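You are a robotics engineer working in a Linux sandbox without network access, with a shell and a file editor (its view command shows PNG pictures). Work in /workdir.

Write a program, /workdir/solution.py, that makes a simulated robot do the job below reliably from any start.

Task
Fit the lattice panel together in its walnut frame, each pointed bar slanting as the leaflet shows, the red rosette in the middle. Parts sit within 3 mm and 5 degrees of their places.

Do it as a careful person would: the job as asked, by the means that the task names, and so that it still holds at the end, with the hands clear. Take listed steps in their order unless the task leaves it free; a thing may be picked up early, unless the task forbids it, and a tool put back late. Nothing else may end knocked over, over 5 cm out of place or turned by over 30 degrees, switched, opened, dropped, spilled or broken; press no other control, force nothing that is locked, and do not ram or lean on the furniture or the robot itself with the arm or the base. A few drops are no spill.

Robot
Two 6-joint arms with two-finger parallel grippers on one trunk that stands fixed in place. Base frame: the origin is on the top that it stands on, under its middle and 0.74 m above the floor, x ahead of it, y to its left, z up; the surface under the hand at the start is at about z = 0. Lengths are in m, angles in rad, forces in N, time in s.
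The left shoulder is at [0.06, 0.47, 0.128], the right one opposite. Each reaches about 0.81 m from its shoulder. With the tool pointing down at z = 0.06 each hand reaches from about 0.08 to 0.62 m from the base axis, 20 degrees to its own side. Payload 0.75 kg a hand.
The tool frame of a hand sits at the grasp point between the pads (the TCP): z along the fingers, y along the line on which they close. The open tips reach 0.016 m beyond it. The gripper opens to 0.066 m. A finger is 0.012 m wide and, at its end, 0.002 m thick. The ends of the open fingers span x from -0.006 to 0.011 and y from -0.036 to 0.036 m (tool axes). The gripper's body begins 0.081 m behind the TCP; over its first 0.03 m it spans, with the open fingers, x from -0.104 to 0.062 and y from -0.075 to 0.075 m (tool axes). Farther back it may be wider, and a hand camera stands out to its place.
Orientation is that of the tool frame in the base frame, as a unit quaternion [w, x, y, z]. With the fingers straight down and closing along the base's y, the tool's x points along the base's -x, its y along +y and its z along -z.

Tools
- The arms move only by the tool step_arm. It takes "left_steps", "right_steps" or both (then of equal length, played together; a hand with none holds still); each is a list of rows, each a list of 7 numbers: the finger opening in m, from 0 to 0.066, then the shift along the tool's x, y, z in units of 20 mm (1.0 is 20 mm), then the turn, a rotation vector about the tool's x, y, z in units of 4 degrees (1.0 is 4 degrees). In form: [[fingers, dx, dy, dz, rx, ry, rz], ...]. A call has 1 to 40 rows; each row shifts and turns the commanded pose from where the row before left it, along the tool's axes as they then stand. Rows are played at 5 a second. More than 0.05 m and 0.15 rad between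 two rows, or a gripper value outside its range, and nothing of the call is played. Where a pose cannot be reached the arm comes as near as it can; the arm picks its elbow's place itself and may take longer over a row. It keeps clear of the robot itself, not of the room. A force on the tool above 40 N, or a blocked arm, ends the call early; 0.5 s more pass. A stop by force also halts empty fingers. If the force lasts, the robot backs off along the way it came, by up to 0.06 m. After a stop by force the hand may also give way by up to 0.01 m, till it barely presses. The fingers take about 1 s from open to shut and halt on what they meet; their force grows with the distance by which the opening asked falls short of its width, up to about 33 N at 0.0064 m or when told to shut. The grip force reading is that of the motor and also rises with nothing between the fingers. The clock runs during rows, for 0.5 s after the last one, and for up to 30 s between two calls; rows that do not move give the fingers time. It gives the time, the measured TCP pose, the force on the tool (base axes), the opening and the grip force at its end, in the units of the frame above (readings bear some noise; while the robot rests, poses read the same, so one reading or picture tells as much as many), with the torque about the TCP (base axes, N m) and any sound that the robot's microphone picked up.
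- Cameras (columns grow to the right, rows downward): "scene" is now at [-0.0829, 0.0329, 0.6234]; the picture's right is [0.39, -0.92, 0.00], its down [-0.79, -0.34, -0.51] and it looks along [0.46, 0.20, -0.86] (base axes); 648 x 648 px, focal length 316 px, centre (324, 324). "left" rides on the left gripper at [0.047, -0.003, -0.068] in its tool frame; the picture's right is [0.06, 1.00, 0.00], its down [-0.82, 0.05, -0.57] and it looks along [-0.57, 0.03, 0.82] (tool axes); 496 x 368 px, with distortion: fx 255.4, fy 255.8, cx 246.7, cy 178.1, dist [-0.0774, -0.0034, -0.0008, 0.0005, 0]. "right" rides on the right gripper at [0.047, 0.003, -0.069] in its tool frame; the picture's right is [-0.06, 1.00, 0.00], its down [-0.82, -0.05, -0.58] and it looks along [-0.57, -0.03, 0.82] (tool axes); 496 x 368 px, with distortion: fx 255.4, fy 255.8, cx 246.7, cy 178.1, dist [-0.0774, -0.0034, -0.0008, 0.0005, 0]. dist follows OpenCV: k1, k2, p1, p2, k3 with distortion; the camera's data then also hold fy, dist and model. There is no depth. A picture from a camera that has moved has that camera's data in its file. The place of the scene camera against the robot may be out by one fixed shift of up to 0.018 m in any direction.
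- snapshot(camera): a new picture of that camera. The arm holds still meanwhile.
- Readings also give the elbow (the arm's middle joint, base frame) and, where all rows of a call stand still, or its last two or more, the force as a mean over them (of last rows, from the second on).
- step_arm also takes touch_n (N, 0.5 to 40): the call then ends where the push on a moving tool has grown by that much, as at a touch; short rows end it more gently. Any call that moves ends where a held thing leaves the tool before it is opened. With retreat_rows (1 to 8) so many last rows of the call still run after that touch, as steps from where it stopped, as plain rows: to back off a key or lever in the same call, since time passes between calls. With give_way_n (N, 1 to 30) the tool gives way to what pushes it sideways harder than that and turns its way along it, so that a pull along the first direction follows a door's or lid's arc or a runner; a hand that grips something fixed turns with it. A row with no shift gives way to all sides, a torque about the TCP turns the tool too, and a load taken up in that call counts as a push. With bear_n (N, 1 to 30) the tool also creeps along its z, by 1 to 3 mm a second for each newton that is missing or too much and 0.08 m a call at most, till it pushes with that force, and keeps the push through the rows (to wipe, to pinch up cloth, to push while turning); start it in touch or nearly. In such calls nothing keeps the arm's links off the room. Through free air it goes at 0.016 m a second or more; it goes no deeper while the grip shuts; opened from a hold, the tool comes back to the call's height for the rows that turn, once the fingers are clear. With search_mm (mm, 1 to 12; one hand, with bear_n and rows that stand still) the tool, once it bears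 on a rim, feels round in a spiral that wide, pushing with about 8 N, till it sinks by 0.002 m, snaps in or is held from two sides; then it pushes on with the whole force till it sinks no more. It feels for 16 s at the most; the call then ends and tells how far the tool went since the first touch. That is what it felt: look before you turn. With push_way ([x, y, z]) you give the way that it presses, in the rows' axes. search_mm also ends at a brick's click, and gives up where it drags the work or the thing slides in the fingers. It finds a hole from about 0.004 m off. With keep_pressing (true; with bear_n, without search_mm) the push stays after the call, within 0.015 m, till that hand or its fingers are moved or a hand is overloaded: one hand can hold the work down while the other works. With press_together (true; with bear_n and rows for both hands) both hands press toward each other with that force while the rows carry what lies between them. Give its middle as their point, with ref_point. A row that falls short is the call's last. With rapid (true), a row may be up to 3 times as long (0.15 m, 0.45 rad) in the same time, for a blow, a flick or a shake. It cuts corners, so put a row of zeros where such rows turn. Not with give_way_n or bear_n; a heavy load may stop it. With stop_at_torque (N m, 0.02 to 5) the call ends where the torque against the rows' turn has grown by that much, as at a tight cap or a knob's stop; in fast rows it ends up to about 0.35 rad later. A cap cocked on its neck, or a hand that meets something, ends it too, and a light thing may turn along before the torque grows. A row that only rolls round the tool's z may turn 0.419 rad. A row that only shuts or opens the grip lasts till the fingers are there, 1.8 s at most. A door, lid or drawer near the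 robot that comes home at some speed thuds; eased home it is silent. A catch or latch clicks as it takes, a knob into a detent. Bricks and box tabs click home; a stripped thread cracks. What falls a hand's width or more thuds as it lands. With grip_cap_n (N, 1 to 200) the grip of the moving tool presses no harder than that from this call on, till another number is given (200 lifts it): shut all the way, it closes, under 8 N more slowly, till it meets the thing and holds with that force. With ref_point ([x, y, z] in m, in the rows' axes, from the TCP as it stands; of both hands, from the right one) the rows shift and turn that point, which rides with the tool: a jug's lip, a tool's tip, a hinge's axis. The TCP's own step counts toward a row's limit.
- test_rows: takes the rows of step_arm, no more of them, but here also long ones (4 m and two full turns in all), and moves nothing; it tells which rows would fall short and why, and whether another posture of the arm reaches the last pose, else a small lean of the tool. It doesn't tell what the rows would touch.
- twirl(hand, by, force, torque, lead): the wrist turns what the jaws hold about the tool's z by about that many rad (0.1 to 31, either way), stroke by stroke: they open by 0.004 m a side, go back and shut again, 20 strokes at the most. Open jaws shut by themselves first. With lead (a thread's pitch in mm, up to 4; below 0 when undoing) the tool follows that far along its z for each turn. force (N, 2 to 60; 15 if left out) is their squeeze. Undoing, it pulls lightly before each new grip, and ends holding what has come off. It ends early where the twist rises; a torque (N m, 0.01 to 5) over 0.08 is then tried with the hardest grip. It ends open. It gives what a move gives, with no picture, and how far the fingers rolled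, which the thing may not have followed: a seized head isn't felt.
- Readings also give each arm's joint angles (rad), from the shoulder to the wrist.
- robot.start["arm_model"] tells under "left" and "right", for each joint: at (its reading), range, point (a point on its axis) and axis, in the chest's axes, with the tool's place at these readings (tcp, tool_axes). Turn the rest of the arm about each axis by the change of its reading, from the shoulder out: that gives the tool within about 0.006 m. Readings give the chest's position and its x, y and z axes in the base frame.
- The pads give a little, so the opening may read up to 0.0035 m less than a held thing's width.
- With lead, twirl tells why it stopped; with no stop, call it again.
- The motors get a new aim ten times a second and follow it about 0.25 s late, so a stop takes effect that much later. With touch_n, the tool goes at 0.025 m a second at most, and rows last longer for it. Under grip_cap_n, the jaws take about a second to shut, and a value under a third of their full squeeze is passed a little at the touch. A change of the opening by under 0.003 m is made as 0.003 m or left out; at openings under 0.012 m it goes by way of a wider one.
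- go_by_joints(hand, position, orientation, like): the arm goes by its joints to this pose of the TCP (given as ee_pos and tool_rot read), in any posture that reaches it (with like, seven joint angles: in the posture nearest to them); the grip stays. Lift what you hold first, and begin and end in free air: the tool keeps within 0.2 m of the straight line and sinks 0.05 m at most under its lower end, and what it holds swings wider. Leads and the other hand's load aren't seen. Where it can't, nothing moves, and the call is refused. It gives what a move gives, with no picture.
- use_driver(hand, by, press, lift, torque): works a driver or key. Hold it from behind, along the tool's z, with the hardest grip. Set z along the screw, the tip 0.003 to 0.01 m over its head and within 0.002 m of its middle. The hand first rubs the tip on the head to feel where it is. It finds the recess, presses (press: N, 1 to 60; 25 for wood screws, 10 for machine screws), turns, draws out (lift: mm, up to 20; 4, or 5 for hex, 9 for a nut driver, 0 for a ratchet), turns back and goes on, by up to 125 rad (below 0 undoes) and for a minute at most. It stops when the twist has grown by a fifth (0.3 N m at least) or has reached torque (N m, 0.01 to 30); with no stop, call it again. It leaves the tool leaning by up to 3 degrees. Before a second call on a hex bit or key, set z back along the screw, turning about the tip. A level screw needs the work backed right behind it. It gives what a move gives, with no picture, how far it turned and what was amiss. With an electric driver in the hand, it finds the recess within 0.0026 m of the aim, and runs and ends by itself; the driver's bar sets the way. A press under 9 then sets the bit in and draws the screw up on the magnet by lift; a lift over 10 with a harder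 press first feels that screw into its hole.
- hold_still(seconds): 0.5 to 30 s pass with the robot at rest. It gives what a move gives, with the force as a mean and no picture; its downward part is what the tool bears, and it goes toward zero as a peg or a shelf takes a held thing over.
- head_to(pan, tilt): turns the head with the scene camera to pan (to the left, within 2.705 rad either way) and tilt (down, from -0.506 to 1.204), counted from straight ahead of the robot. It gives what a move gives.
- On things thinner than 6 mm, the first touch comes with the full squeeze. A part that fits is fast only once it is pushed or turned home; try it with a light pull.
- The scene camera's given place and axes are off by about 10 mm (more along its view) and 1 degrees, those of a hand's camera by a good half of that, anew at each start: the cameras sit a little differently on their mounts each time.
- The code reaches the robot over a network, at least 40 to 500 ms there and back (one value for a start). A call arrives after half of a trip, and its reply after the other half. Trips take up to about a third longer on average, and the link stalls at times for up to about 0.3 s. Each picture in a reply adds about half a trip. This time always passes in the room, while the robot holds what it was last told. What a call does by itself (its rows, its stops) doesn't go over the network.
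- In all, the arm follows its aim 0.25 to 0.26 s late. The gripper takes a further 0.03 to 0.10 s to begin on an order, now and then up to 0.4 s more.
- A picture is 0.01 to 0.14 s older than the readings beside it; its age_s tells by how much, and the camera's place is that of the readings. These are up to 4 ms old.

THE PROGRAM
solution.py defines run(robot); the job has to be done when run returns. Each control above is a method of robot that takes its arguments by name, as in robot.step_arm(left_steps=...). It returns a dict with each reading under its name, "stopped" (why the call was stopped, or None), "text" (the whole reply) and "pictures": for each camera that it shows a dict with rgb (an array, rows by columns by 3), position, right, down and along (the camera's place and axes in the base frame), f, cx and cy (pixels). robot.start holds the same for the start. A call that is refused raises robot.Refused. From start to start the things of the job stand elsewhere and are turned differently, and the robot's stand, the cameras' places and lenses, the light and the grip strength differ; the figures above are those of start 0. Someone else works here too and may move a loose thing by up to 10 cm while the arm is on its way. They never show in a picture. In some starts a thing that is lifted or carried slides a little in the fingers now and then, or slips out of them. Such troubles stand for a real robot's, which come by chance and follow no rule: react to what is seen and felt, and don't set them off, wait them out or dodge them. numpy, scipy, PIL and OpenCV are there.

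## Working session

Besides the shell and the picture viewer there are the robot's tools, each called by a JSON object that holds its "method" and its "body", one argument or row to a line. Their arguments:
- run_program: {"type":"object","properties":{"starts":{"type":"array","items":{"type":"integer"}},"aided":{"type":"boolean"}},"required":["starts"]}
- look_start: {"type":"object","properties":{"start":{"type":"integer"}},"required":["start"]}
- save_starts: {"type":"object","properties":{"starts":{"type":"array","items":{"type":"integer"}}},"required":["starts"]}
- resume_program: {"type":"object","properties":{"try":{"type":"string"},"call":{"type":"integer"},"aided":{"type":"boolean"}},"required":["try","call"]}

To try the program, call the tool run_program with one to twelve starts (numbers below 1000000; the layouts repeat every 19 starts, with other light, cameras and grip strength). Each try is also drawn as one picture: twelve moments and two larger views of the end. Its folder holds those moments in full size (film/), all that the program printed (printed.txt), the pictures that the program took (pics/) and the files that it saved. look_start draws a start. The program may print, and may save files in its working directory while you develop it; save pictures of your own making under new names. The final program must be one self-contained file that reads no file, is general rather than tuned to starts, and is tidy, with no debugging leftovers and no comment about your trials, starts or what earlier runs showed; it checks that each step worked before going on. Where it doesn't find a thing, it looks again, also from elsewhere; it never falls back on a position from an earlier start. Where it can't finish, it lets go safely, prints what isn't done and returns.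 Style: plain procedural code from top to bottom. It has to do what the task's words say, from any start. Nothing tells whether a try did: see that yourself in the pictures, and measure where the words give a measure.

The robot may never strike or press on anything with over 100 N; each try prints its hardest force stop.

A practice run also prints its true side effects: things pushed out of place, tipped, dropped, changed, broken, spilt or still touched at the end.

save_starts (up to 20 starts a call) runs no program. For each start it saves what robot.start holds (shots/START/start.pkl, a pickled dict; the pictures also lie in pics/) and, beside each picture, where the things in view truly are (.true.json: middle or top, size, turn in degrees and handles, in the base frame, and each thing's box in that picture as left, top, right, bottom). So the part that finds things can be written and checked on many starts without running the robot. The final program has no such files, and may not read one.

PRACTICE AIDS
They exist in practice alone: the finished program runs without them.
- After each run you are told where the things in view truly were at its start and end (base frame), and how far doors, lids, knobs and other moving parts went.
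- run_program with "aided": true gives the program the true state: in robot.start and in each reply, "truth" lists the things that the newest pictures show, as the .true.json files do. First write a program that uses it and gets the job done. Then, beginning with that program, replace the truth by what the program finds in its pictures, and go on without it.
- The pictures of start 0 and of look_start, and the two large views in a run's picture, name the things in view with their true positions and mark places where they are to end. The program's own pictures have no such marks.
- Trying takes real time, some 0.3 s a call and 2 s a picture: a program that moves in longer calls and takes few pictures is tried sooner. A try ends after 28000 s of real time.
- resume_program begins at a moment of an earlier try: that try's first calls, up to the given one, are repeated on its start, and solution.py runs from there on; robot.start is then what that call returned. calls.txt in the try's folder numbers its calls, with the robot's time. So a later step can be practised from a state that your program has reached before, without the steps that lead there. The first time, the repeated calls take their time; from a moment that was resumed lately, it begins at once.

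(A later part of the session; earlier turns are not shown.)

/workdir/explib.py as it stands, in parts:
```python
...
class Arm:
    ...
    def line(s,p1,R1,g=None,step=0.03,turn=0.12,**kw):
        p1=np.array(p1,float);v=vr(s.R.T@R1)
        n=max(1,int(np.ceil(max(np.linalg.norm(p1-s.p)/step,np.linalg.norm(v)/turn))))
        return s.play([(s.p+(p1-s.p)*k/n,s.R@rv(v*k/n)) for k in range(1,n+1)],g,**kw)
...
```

View /workdir/v/a.png

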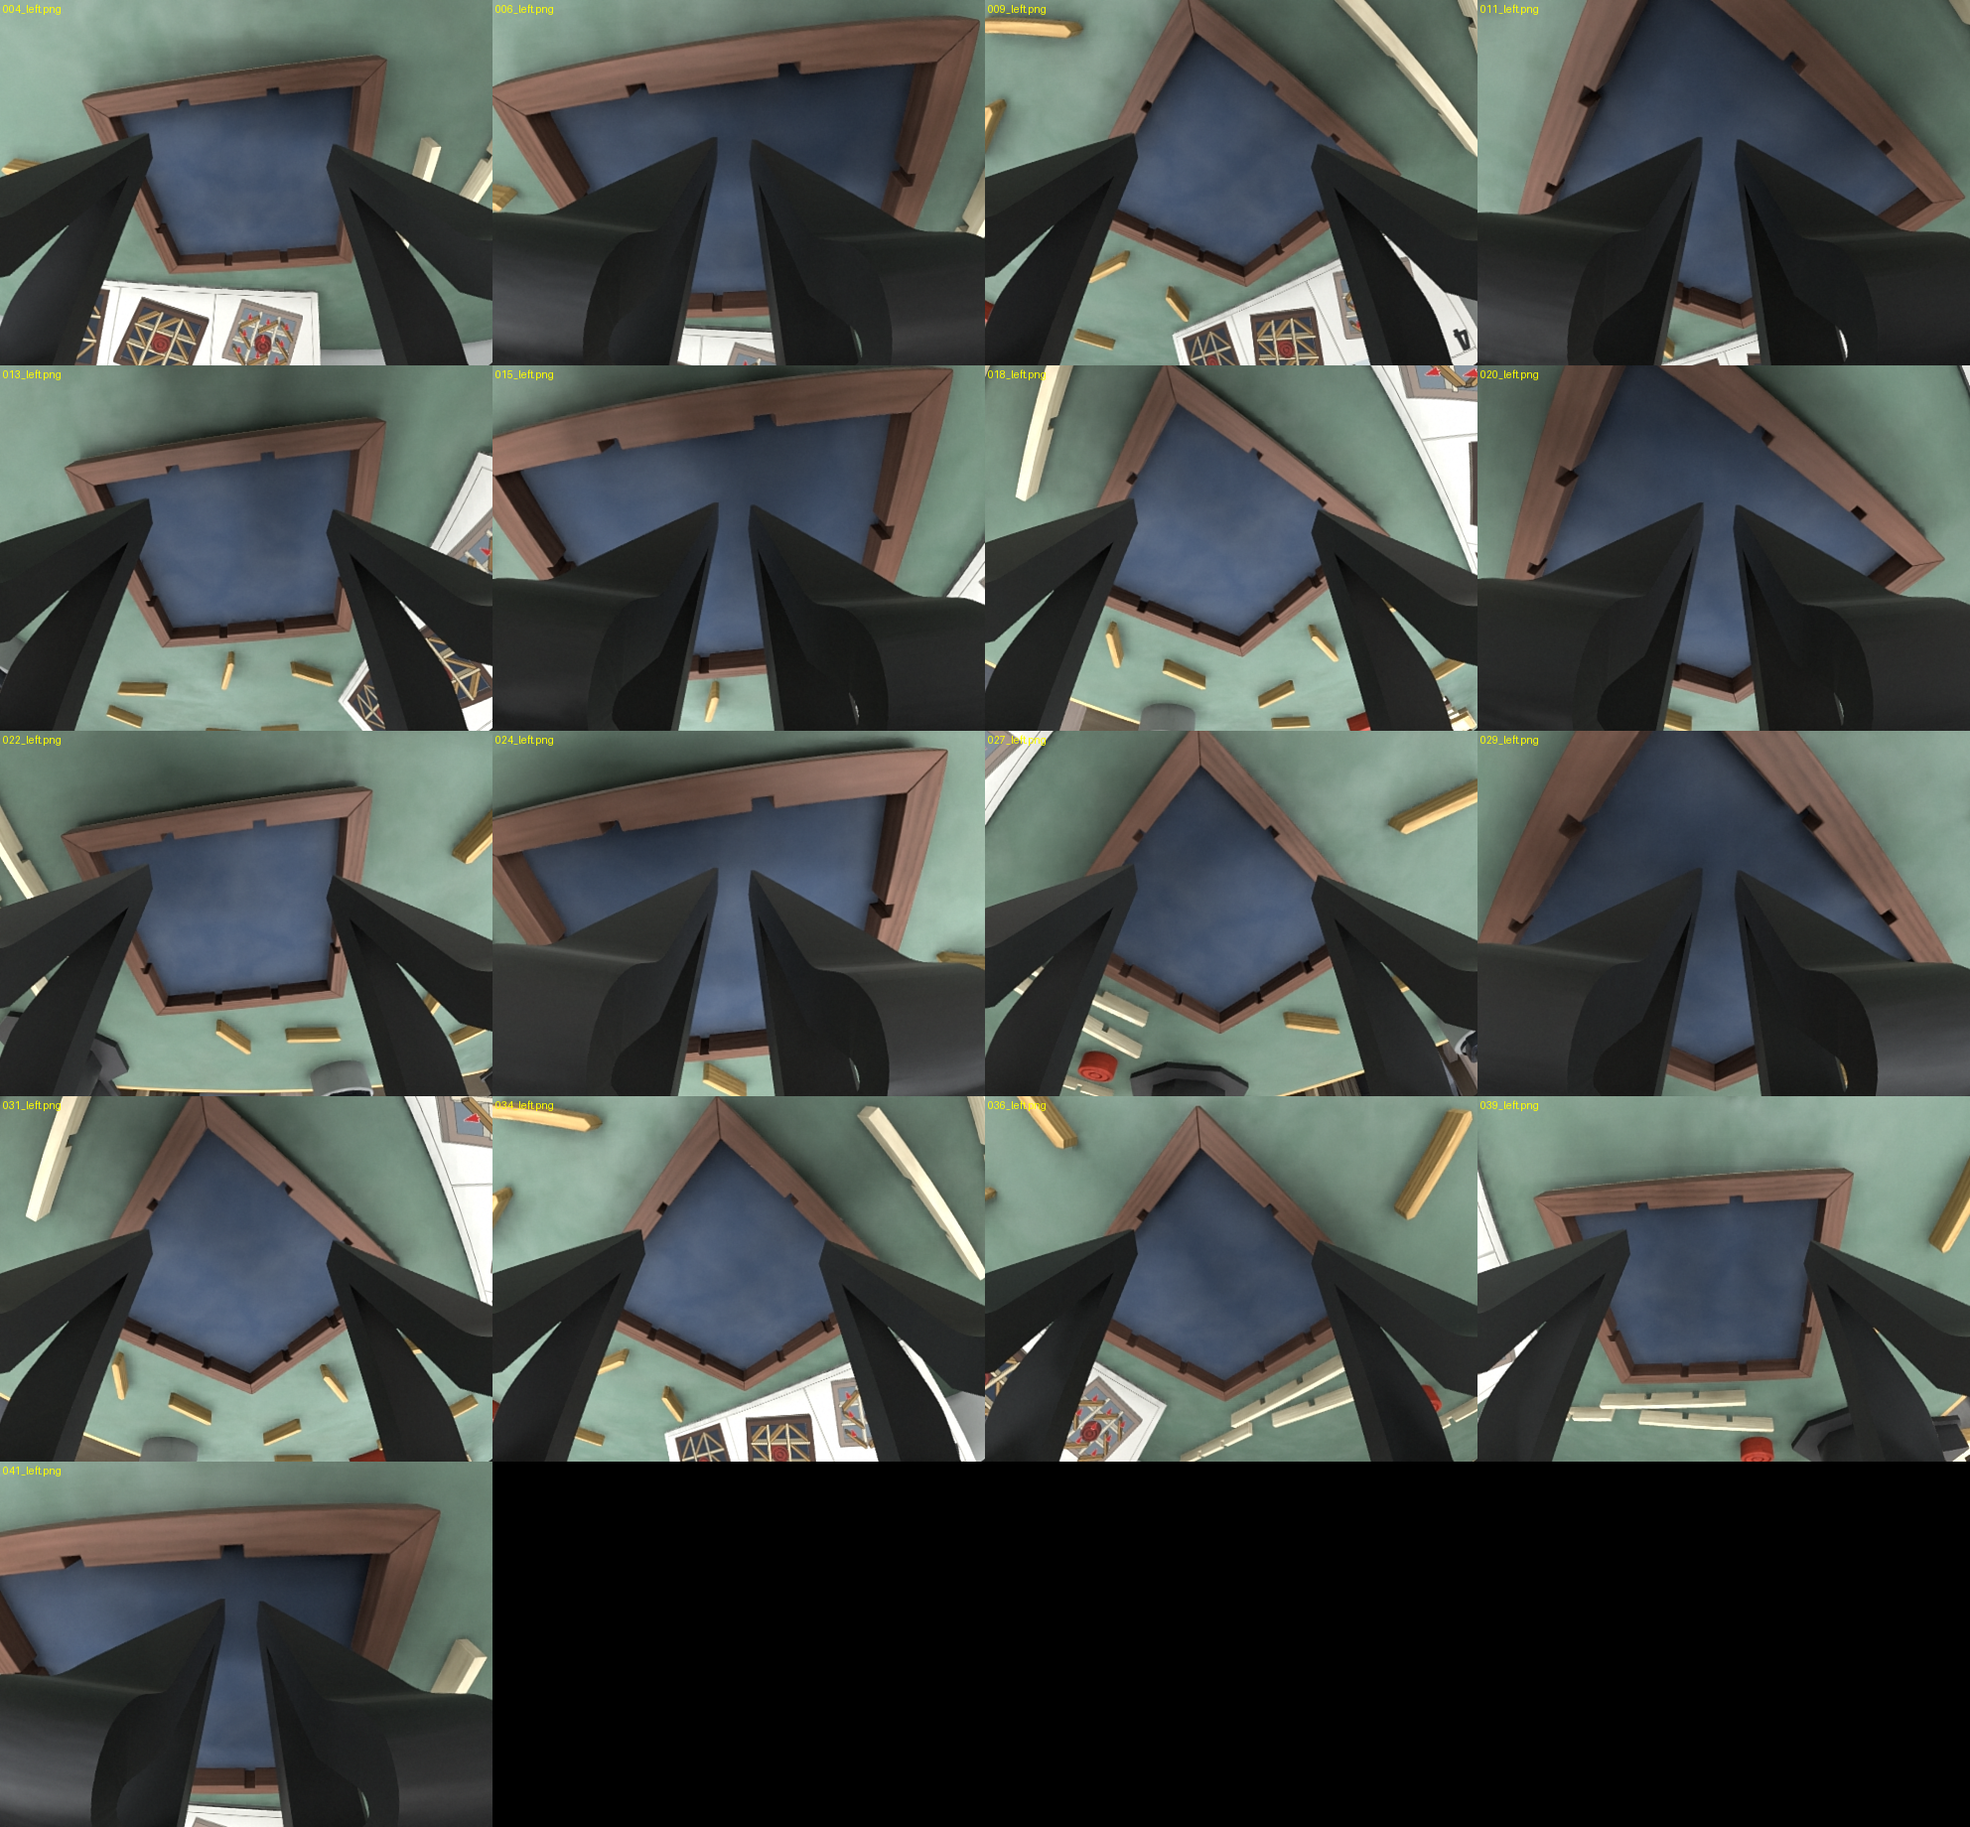

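View /workdir/v/b.png

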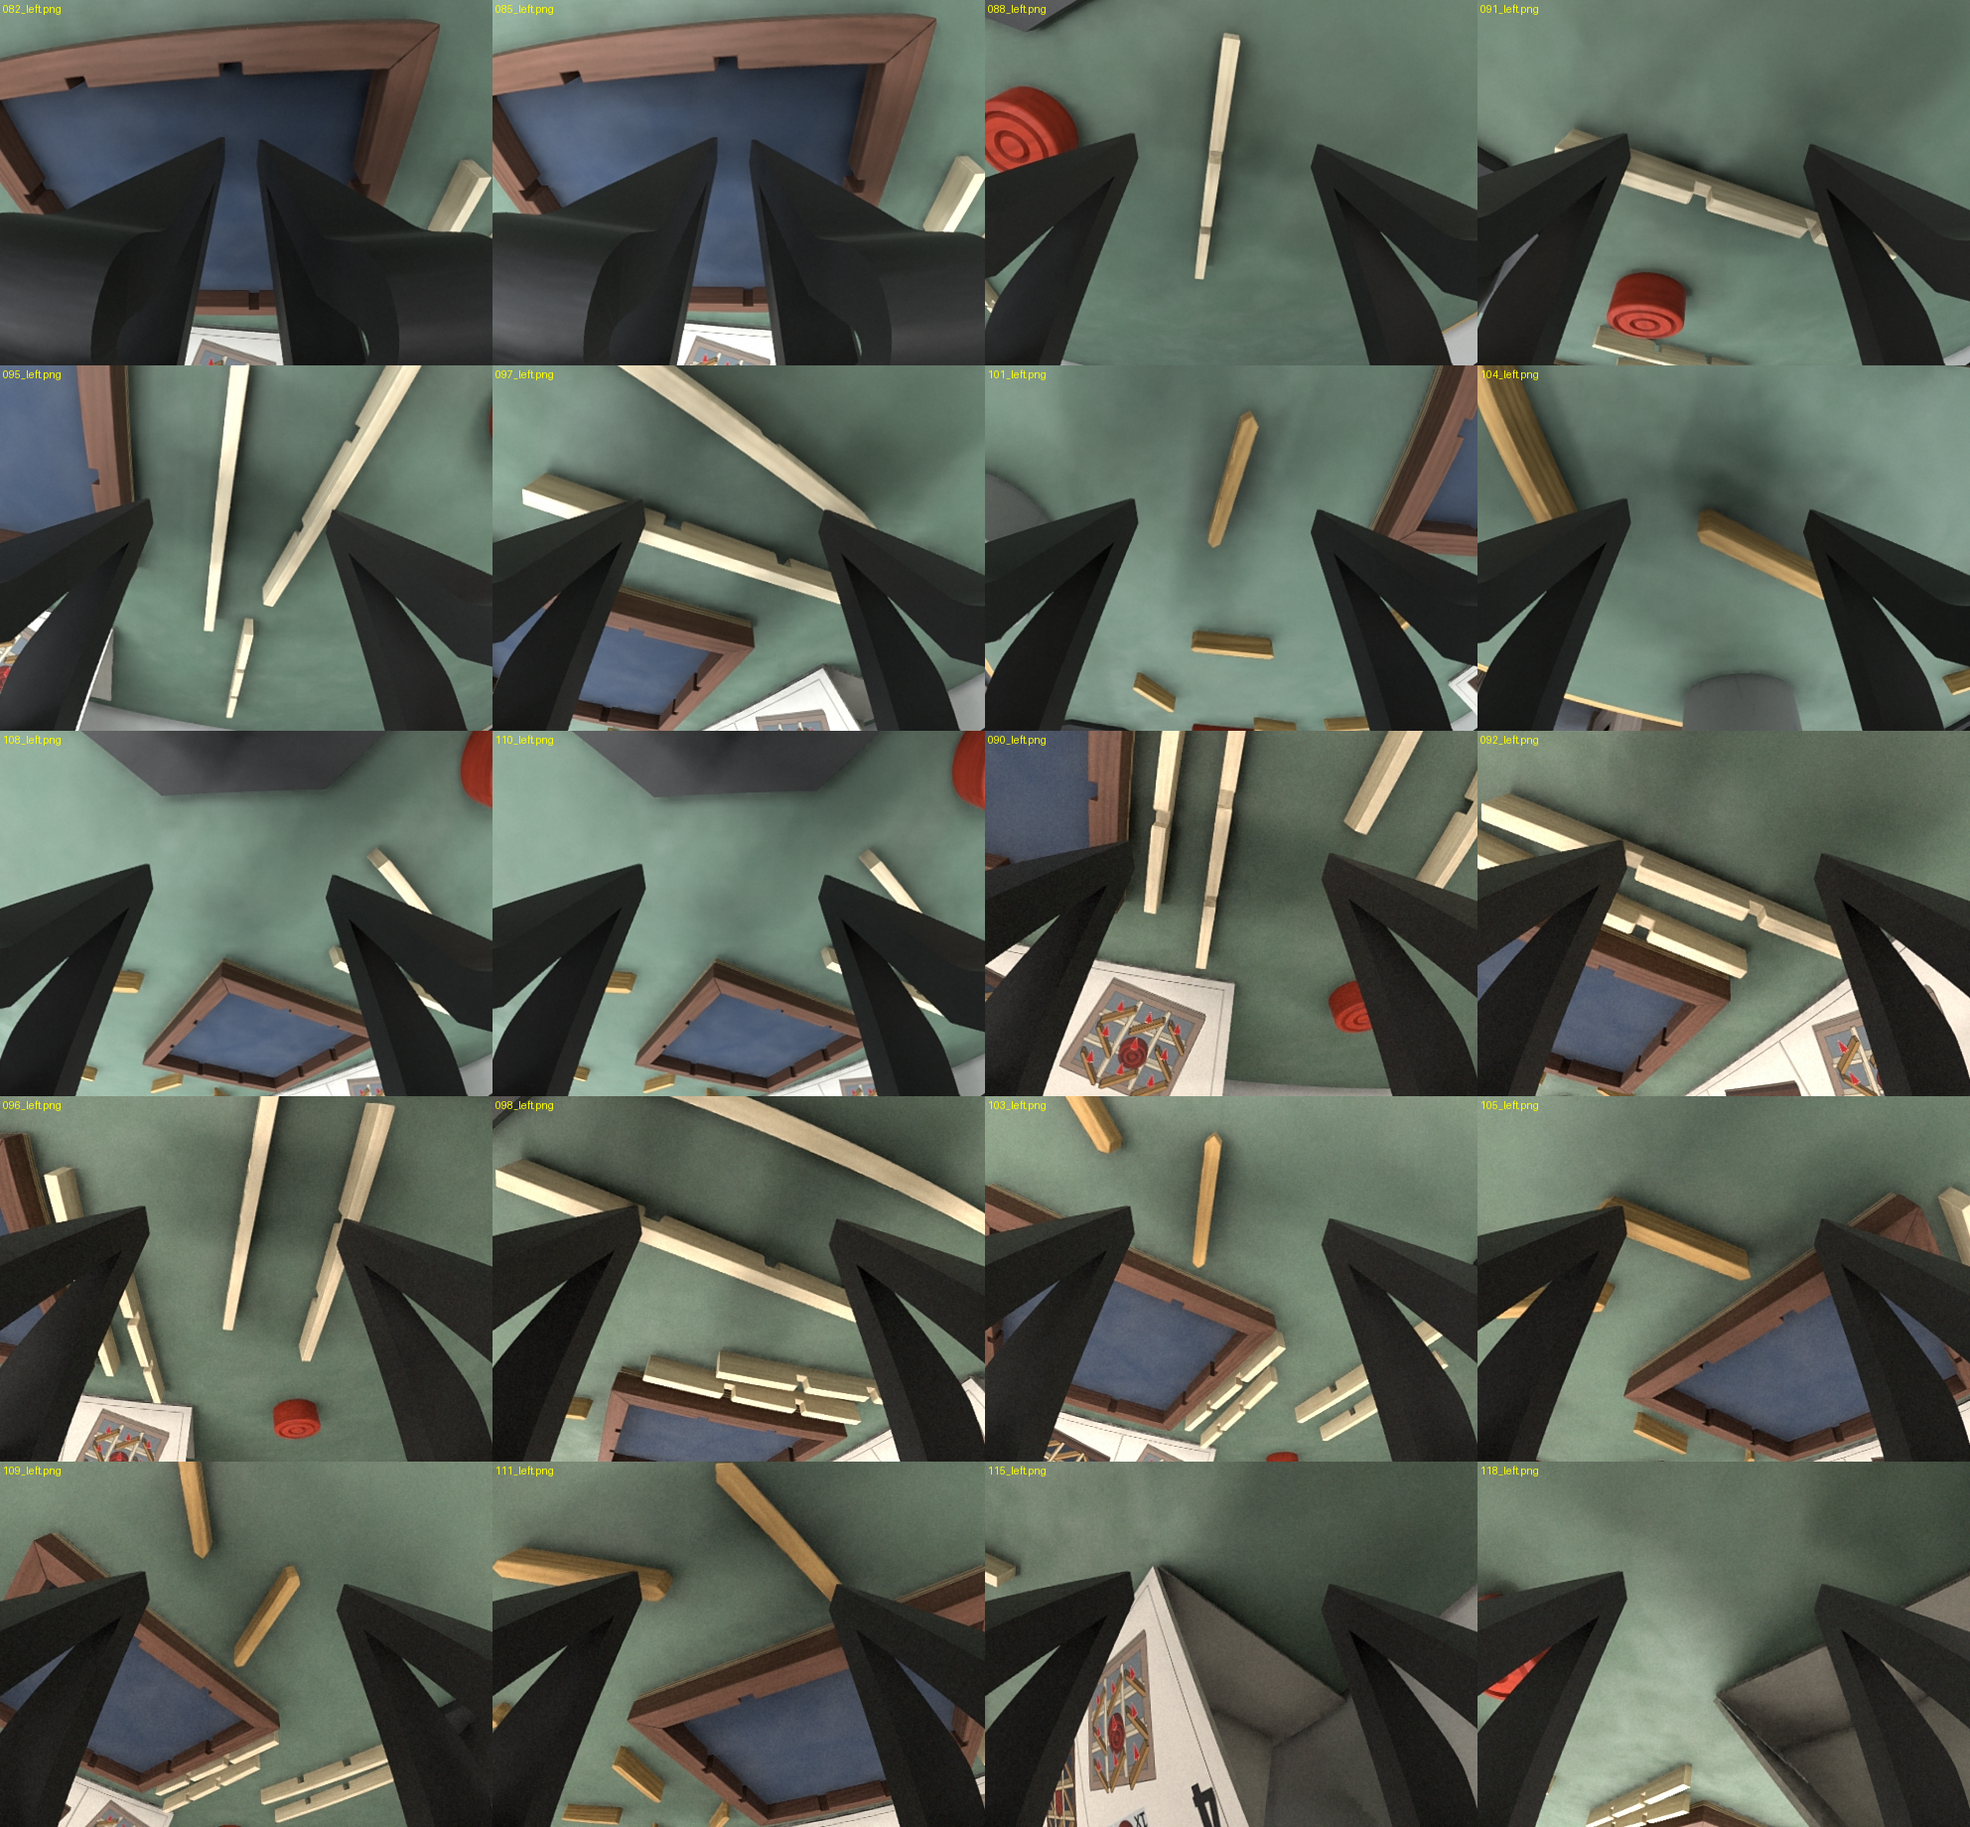

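```bash
cd /workdir; cat runs/005_start0/printed.txt runs/005_start12/printed.txt runs/005_start11/printed.txt; python3 - <<'E'
import pickle,numpy as np,cv2
np.set_printoptions(precision=2,suppress=True,linewidth=170)
st,L=pickle.load(open('runs/005_start0/log.pkl','rb'))
for l in L[-6:]:
    if l['kind']=='move':print(l['r']['text'][:900]);print(l['pc'])
W=np.zeros((1000,1500,3),np.uint8)
def plot(ims,ox,oy):
    for im in ims:
        b=cv2.GaussianBlur(im.astype(np.float32),(0,0),1.0)
        g=np.abs(cv2.Sobel(b,cv2.CV_32F,1,0)).sum(2)+np.abs(cv2.Sobel(b,cv2.CV_32F,0,1)).sum(2)
        b=b[g<80][::3]
        l=np.log(b+8)
        u=l[:,0]-l[:,1];v=l[:,2]-l[:,1]
        x=np.clip(150+u*280,0,499).astype(int);y=np.clip(200-v*280,0,499).astype(int)
        W[oy+y,ox+x]=np.clip(b*1.2+20,0,255)
for k,s in enumerate([0,11,12]):
    st,L=pickle.load(open(f'runs/005_start{s}/log.pkl','rb'))
    plot([l['pic']['rgb'] for l in L if l['kind']=='snap'][::2],k*500,0)
for k,s in enumerate([2,5,9]):
    plot([pickle.load(open(f'shots/{s}/start.pkl','rb'))['pictures'][c]['rgb'] for c in ['left']],k*500,500)
for ox in (0,500,1000):
  for oy in (0,500):
    cv2.line(W,(ox+150,oy),(ox+150,oy+499),(60,60,60));cv2.line(W,(ox,oy+200),(ox+499,oy+200),(60,60,60))
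cv2.imwrite('v/a.png',W[...,::-1])
E
```

```text
time: 83.8
left_ee_pos: [0.1711, 0.0994, 0.0804]
left_tool_rot: [-0.002, 0.629, 0.777, 0.011]
left_wrist_force: [-1.6, 7.2, -0.7]
left_ft_torque: [-0.09, 0.04, -0.07]
left_gripper_width: 0.0655
left_grasp_force: 0.1
left_joint angles: [1.288, 0.206, 0.0, 1.812, -0.017, 1.141, -0.066]
left_elbow: [0.093, 0.3548, 0.4099]
right_ee_pos: [0.3952, -0.469, 0.2018]
right_tool_rot: [-0.009, 0.0, 1.0, -0.002]
right_wrist_force: [0.2, -0.2, 0.7]
right_ft_torque: [-0.01, 0.02, 0.04]
right_gripper_width: 0.0661
right_grasp_force: 0.1
right_joint angles: [0.005, -0.063, 0.0, 1.733, -0.003, 1.491, 0.005]
right_elbow: [0.0999, -0.47, 0.4311]
left joints allow a turn about the tool's z of: [2.967, -2.967]
chest position: [-0.0001, 0.0001, 0.1279]
chest axes: [[1.0, 0.0, 0.0], [0.0, 1.0, 0.0], [0.0, 0.0, 1.0]]
head pan, tilt: [0.403, 1.042]
[0.15 0.09 0.09]
time: 86.7
left_ee_pos: [0.1488, 0.3863, 0.085]
left_tool_rot: [0.009, 0.427, 0.904, 0.005]
left_wrist_force: [1.2, -3.8, 1.3]
left_ft_torque: [-0.03, -0.11, 0.03]
left_gripper_width: 0.0655
left_grasp_force: 0.0
left_joint angles: [0.782, -0.757, 0.0, 2.676, -0.017, 1.21, -0.098]
left_elbow: [-0.0551, 0.585, 0.3872]
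left hand out of reach, approached as far as the arm can: row 11 (row 11: the arm would meet the robot's body; short by 0.025 m and 0.035 rad)
right_ee_pos: [0.3952, -0.4689, 0.2018]
right_tool_rot: [-0.009, 0.0, 1.0, -0.002]
right_wrist_force: [-0.7, 0.1, -0.1]
right_ft_torque: [0.0, 0.02, 0.05]
right_gripper_width: 0.0661
right_grasp_force: 0.1
right_joint angles: [0.005, -0.063, 0.0, 1.733, -0.003, 1.491, 0.005]
right_elbow: [0.0999, -0.47, 0.4311]
left joints allow a turn about the tool's z of: [0.0, 0.0]
chest position: [-0.0001, 0.0001, 0.1279]
chest axes: [[1.0, 0.0, 
[0.2  0.52 0.09]
time: 87.6
left_ee_pos: [0.1485, 0.3871, 0.0852]
left_tool_rot: [0.009, 0.427, 0.904, 0.005]
left_wrist_force: [2.4, -4.7, 1.4]
left_ft_torque: [-0.05, -0.08, 0.06]
left_gripper_width: 0.0655
left_grasp_force: 0.1
left_joint angles: [0.778, -0.761, 0.0, 2.677, -0.017, 1.213, -0.099]
left_elbow: [-0.0561, 0.5851, 0.3859]
left hand out of reach, approached as far as the arm can: row 1 (row 1: the arm would meet the robot's body; short by 0.005 m and 0.122 rad)
right_ee_pos: [0.3952, -0.469, 0.2018]
right_tool_rot: [-0.009, 0.0, 1.0, -0.002]
right_wrist_force: [0.8, -0.3, -0.2]
right_ft_torque: [0.01, 0.01, 0.01]
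right_gripper_width: 0.0661
right_grasp_force: 0.1
right_joint angles: [0.005, -0.063, 0.0, 1.733, -0.003, 1.491, 0.005]
right_elbow: [0.0999, -0.47, 0.4311]
left joints allow a turn about the tool's z of: [0.0, 0.0]
chest position: [-0.0001, 0.0001, 0.1279]
chest axes: [[1.0, 0.0,
[0.22 0.55 0.05]
time: 90.4
left_ee_pos: [0.1718, 0.3811, 0.1206]
left_tool_rot: [0.005, -0.2, 0.98, 0.004]
left_wrist_force: [-2.8, 2.3, -2.9]
left_ft_torque: [-0.09, -0.04, -0.1]
left_gripper_width: 0.0655
left_grasp_force: 0.1
left_joint angles: [0.689, -0.698, 0.0, 2.525, -0.012, 1.316, 1.094]
left_elbow: [-0.0541, 0.564, 0.396]
right_ee_pos: [0.3952, -0.469, 0.2018]
right_tool_rot: [-0.009, 0.0, 1.0, -0.002]
right_wrist_force: [-0.6, 0.7, -0.3]
right_ft_torque: [0.01, 0.01, 0.02]
right_gripper_width: 0.0661
right_grasp_force: 0.1
right_joint angles: [0.005, -0.063, 0.0, 1.733, -0.003, 1.491, 0.005]
right_elbow: [0.0999, -0.47, 0.4311]
left joints allow a turn about the tool's z of: [4.014, -1.92]
chest position: [-0.0001, 0.0001, 0.1279]
chest axes: [[1.0, 0.0, 0.0], [0.0, 1.0, 0.0], [0.0, 0.0, 1.0]]
head pan, tilt: [0.403, 1.042]
[0.22 0.52 0.09]
```

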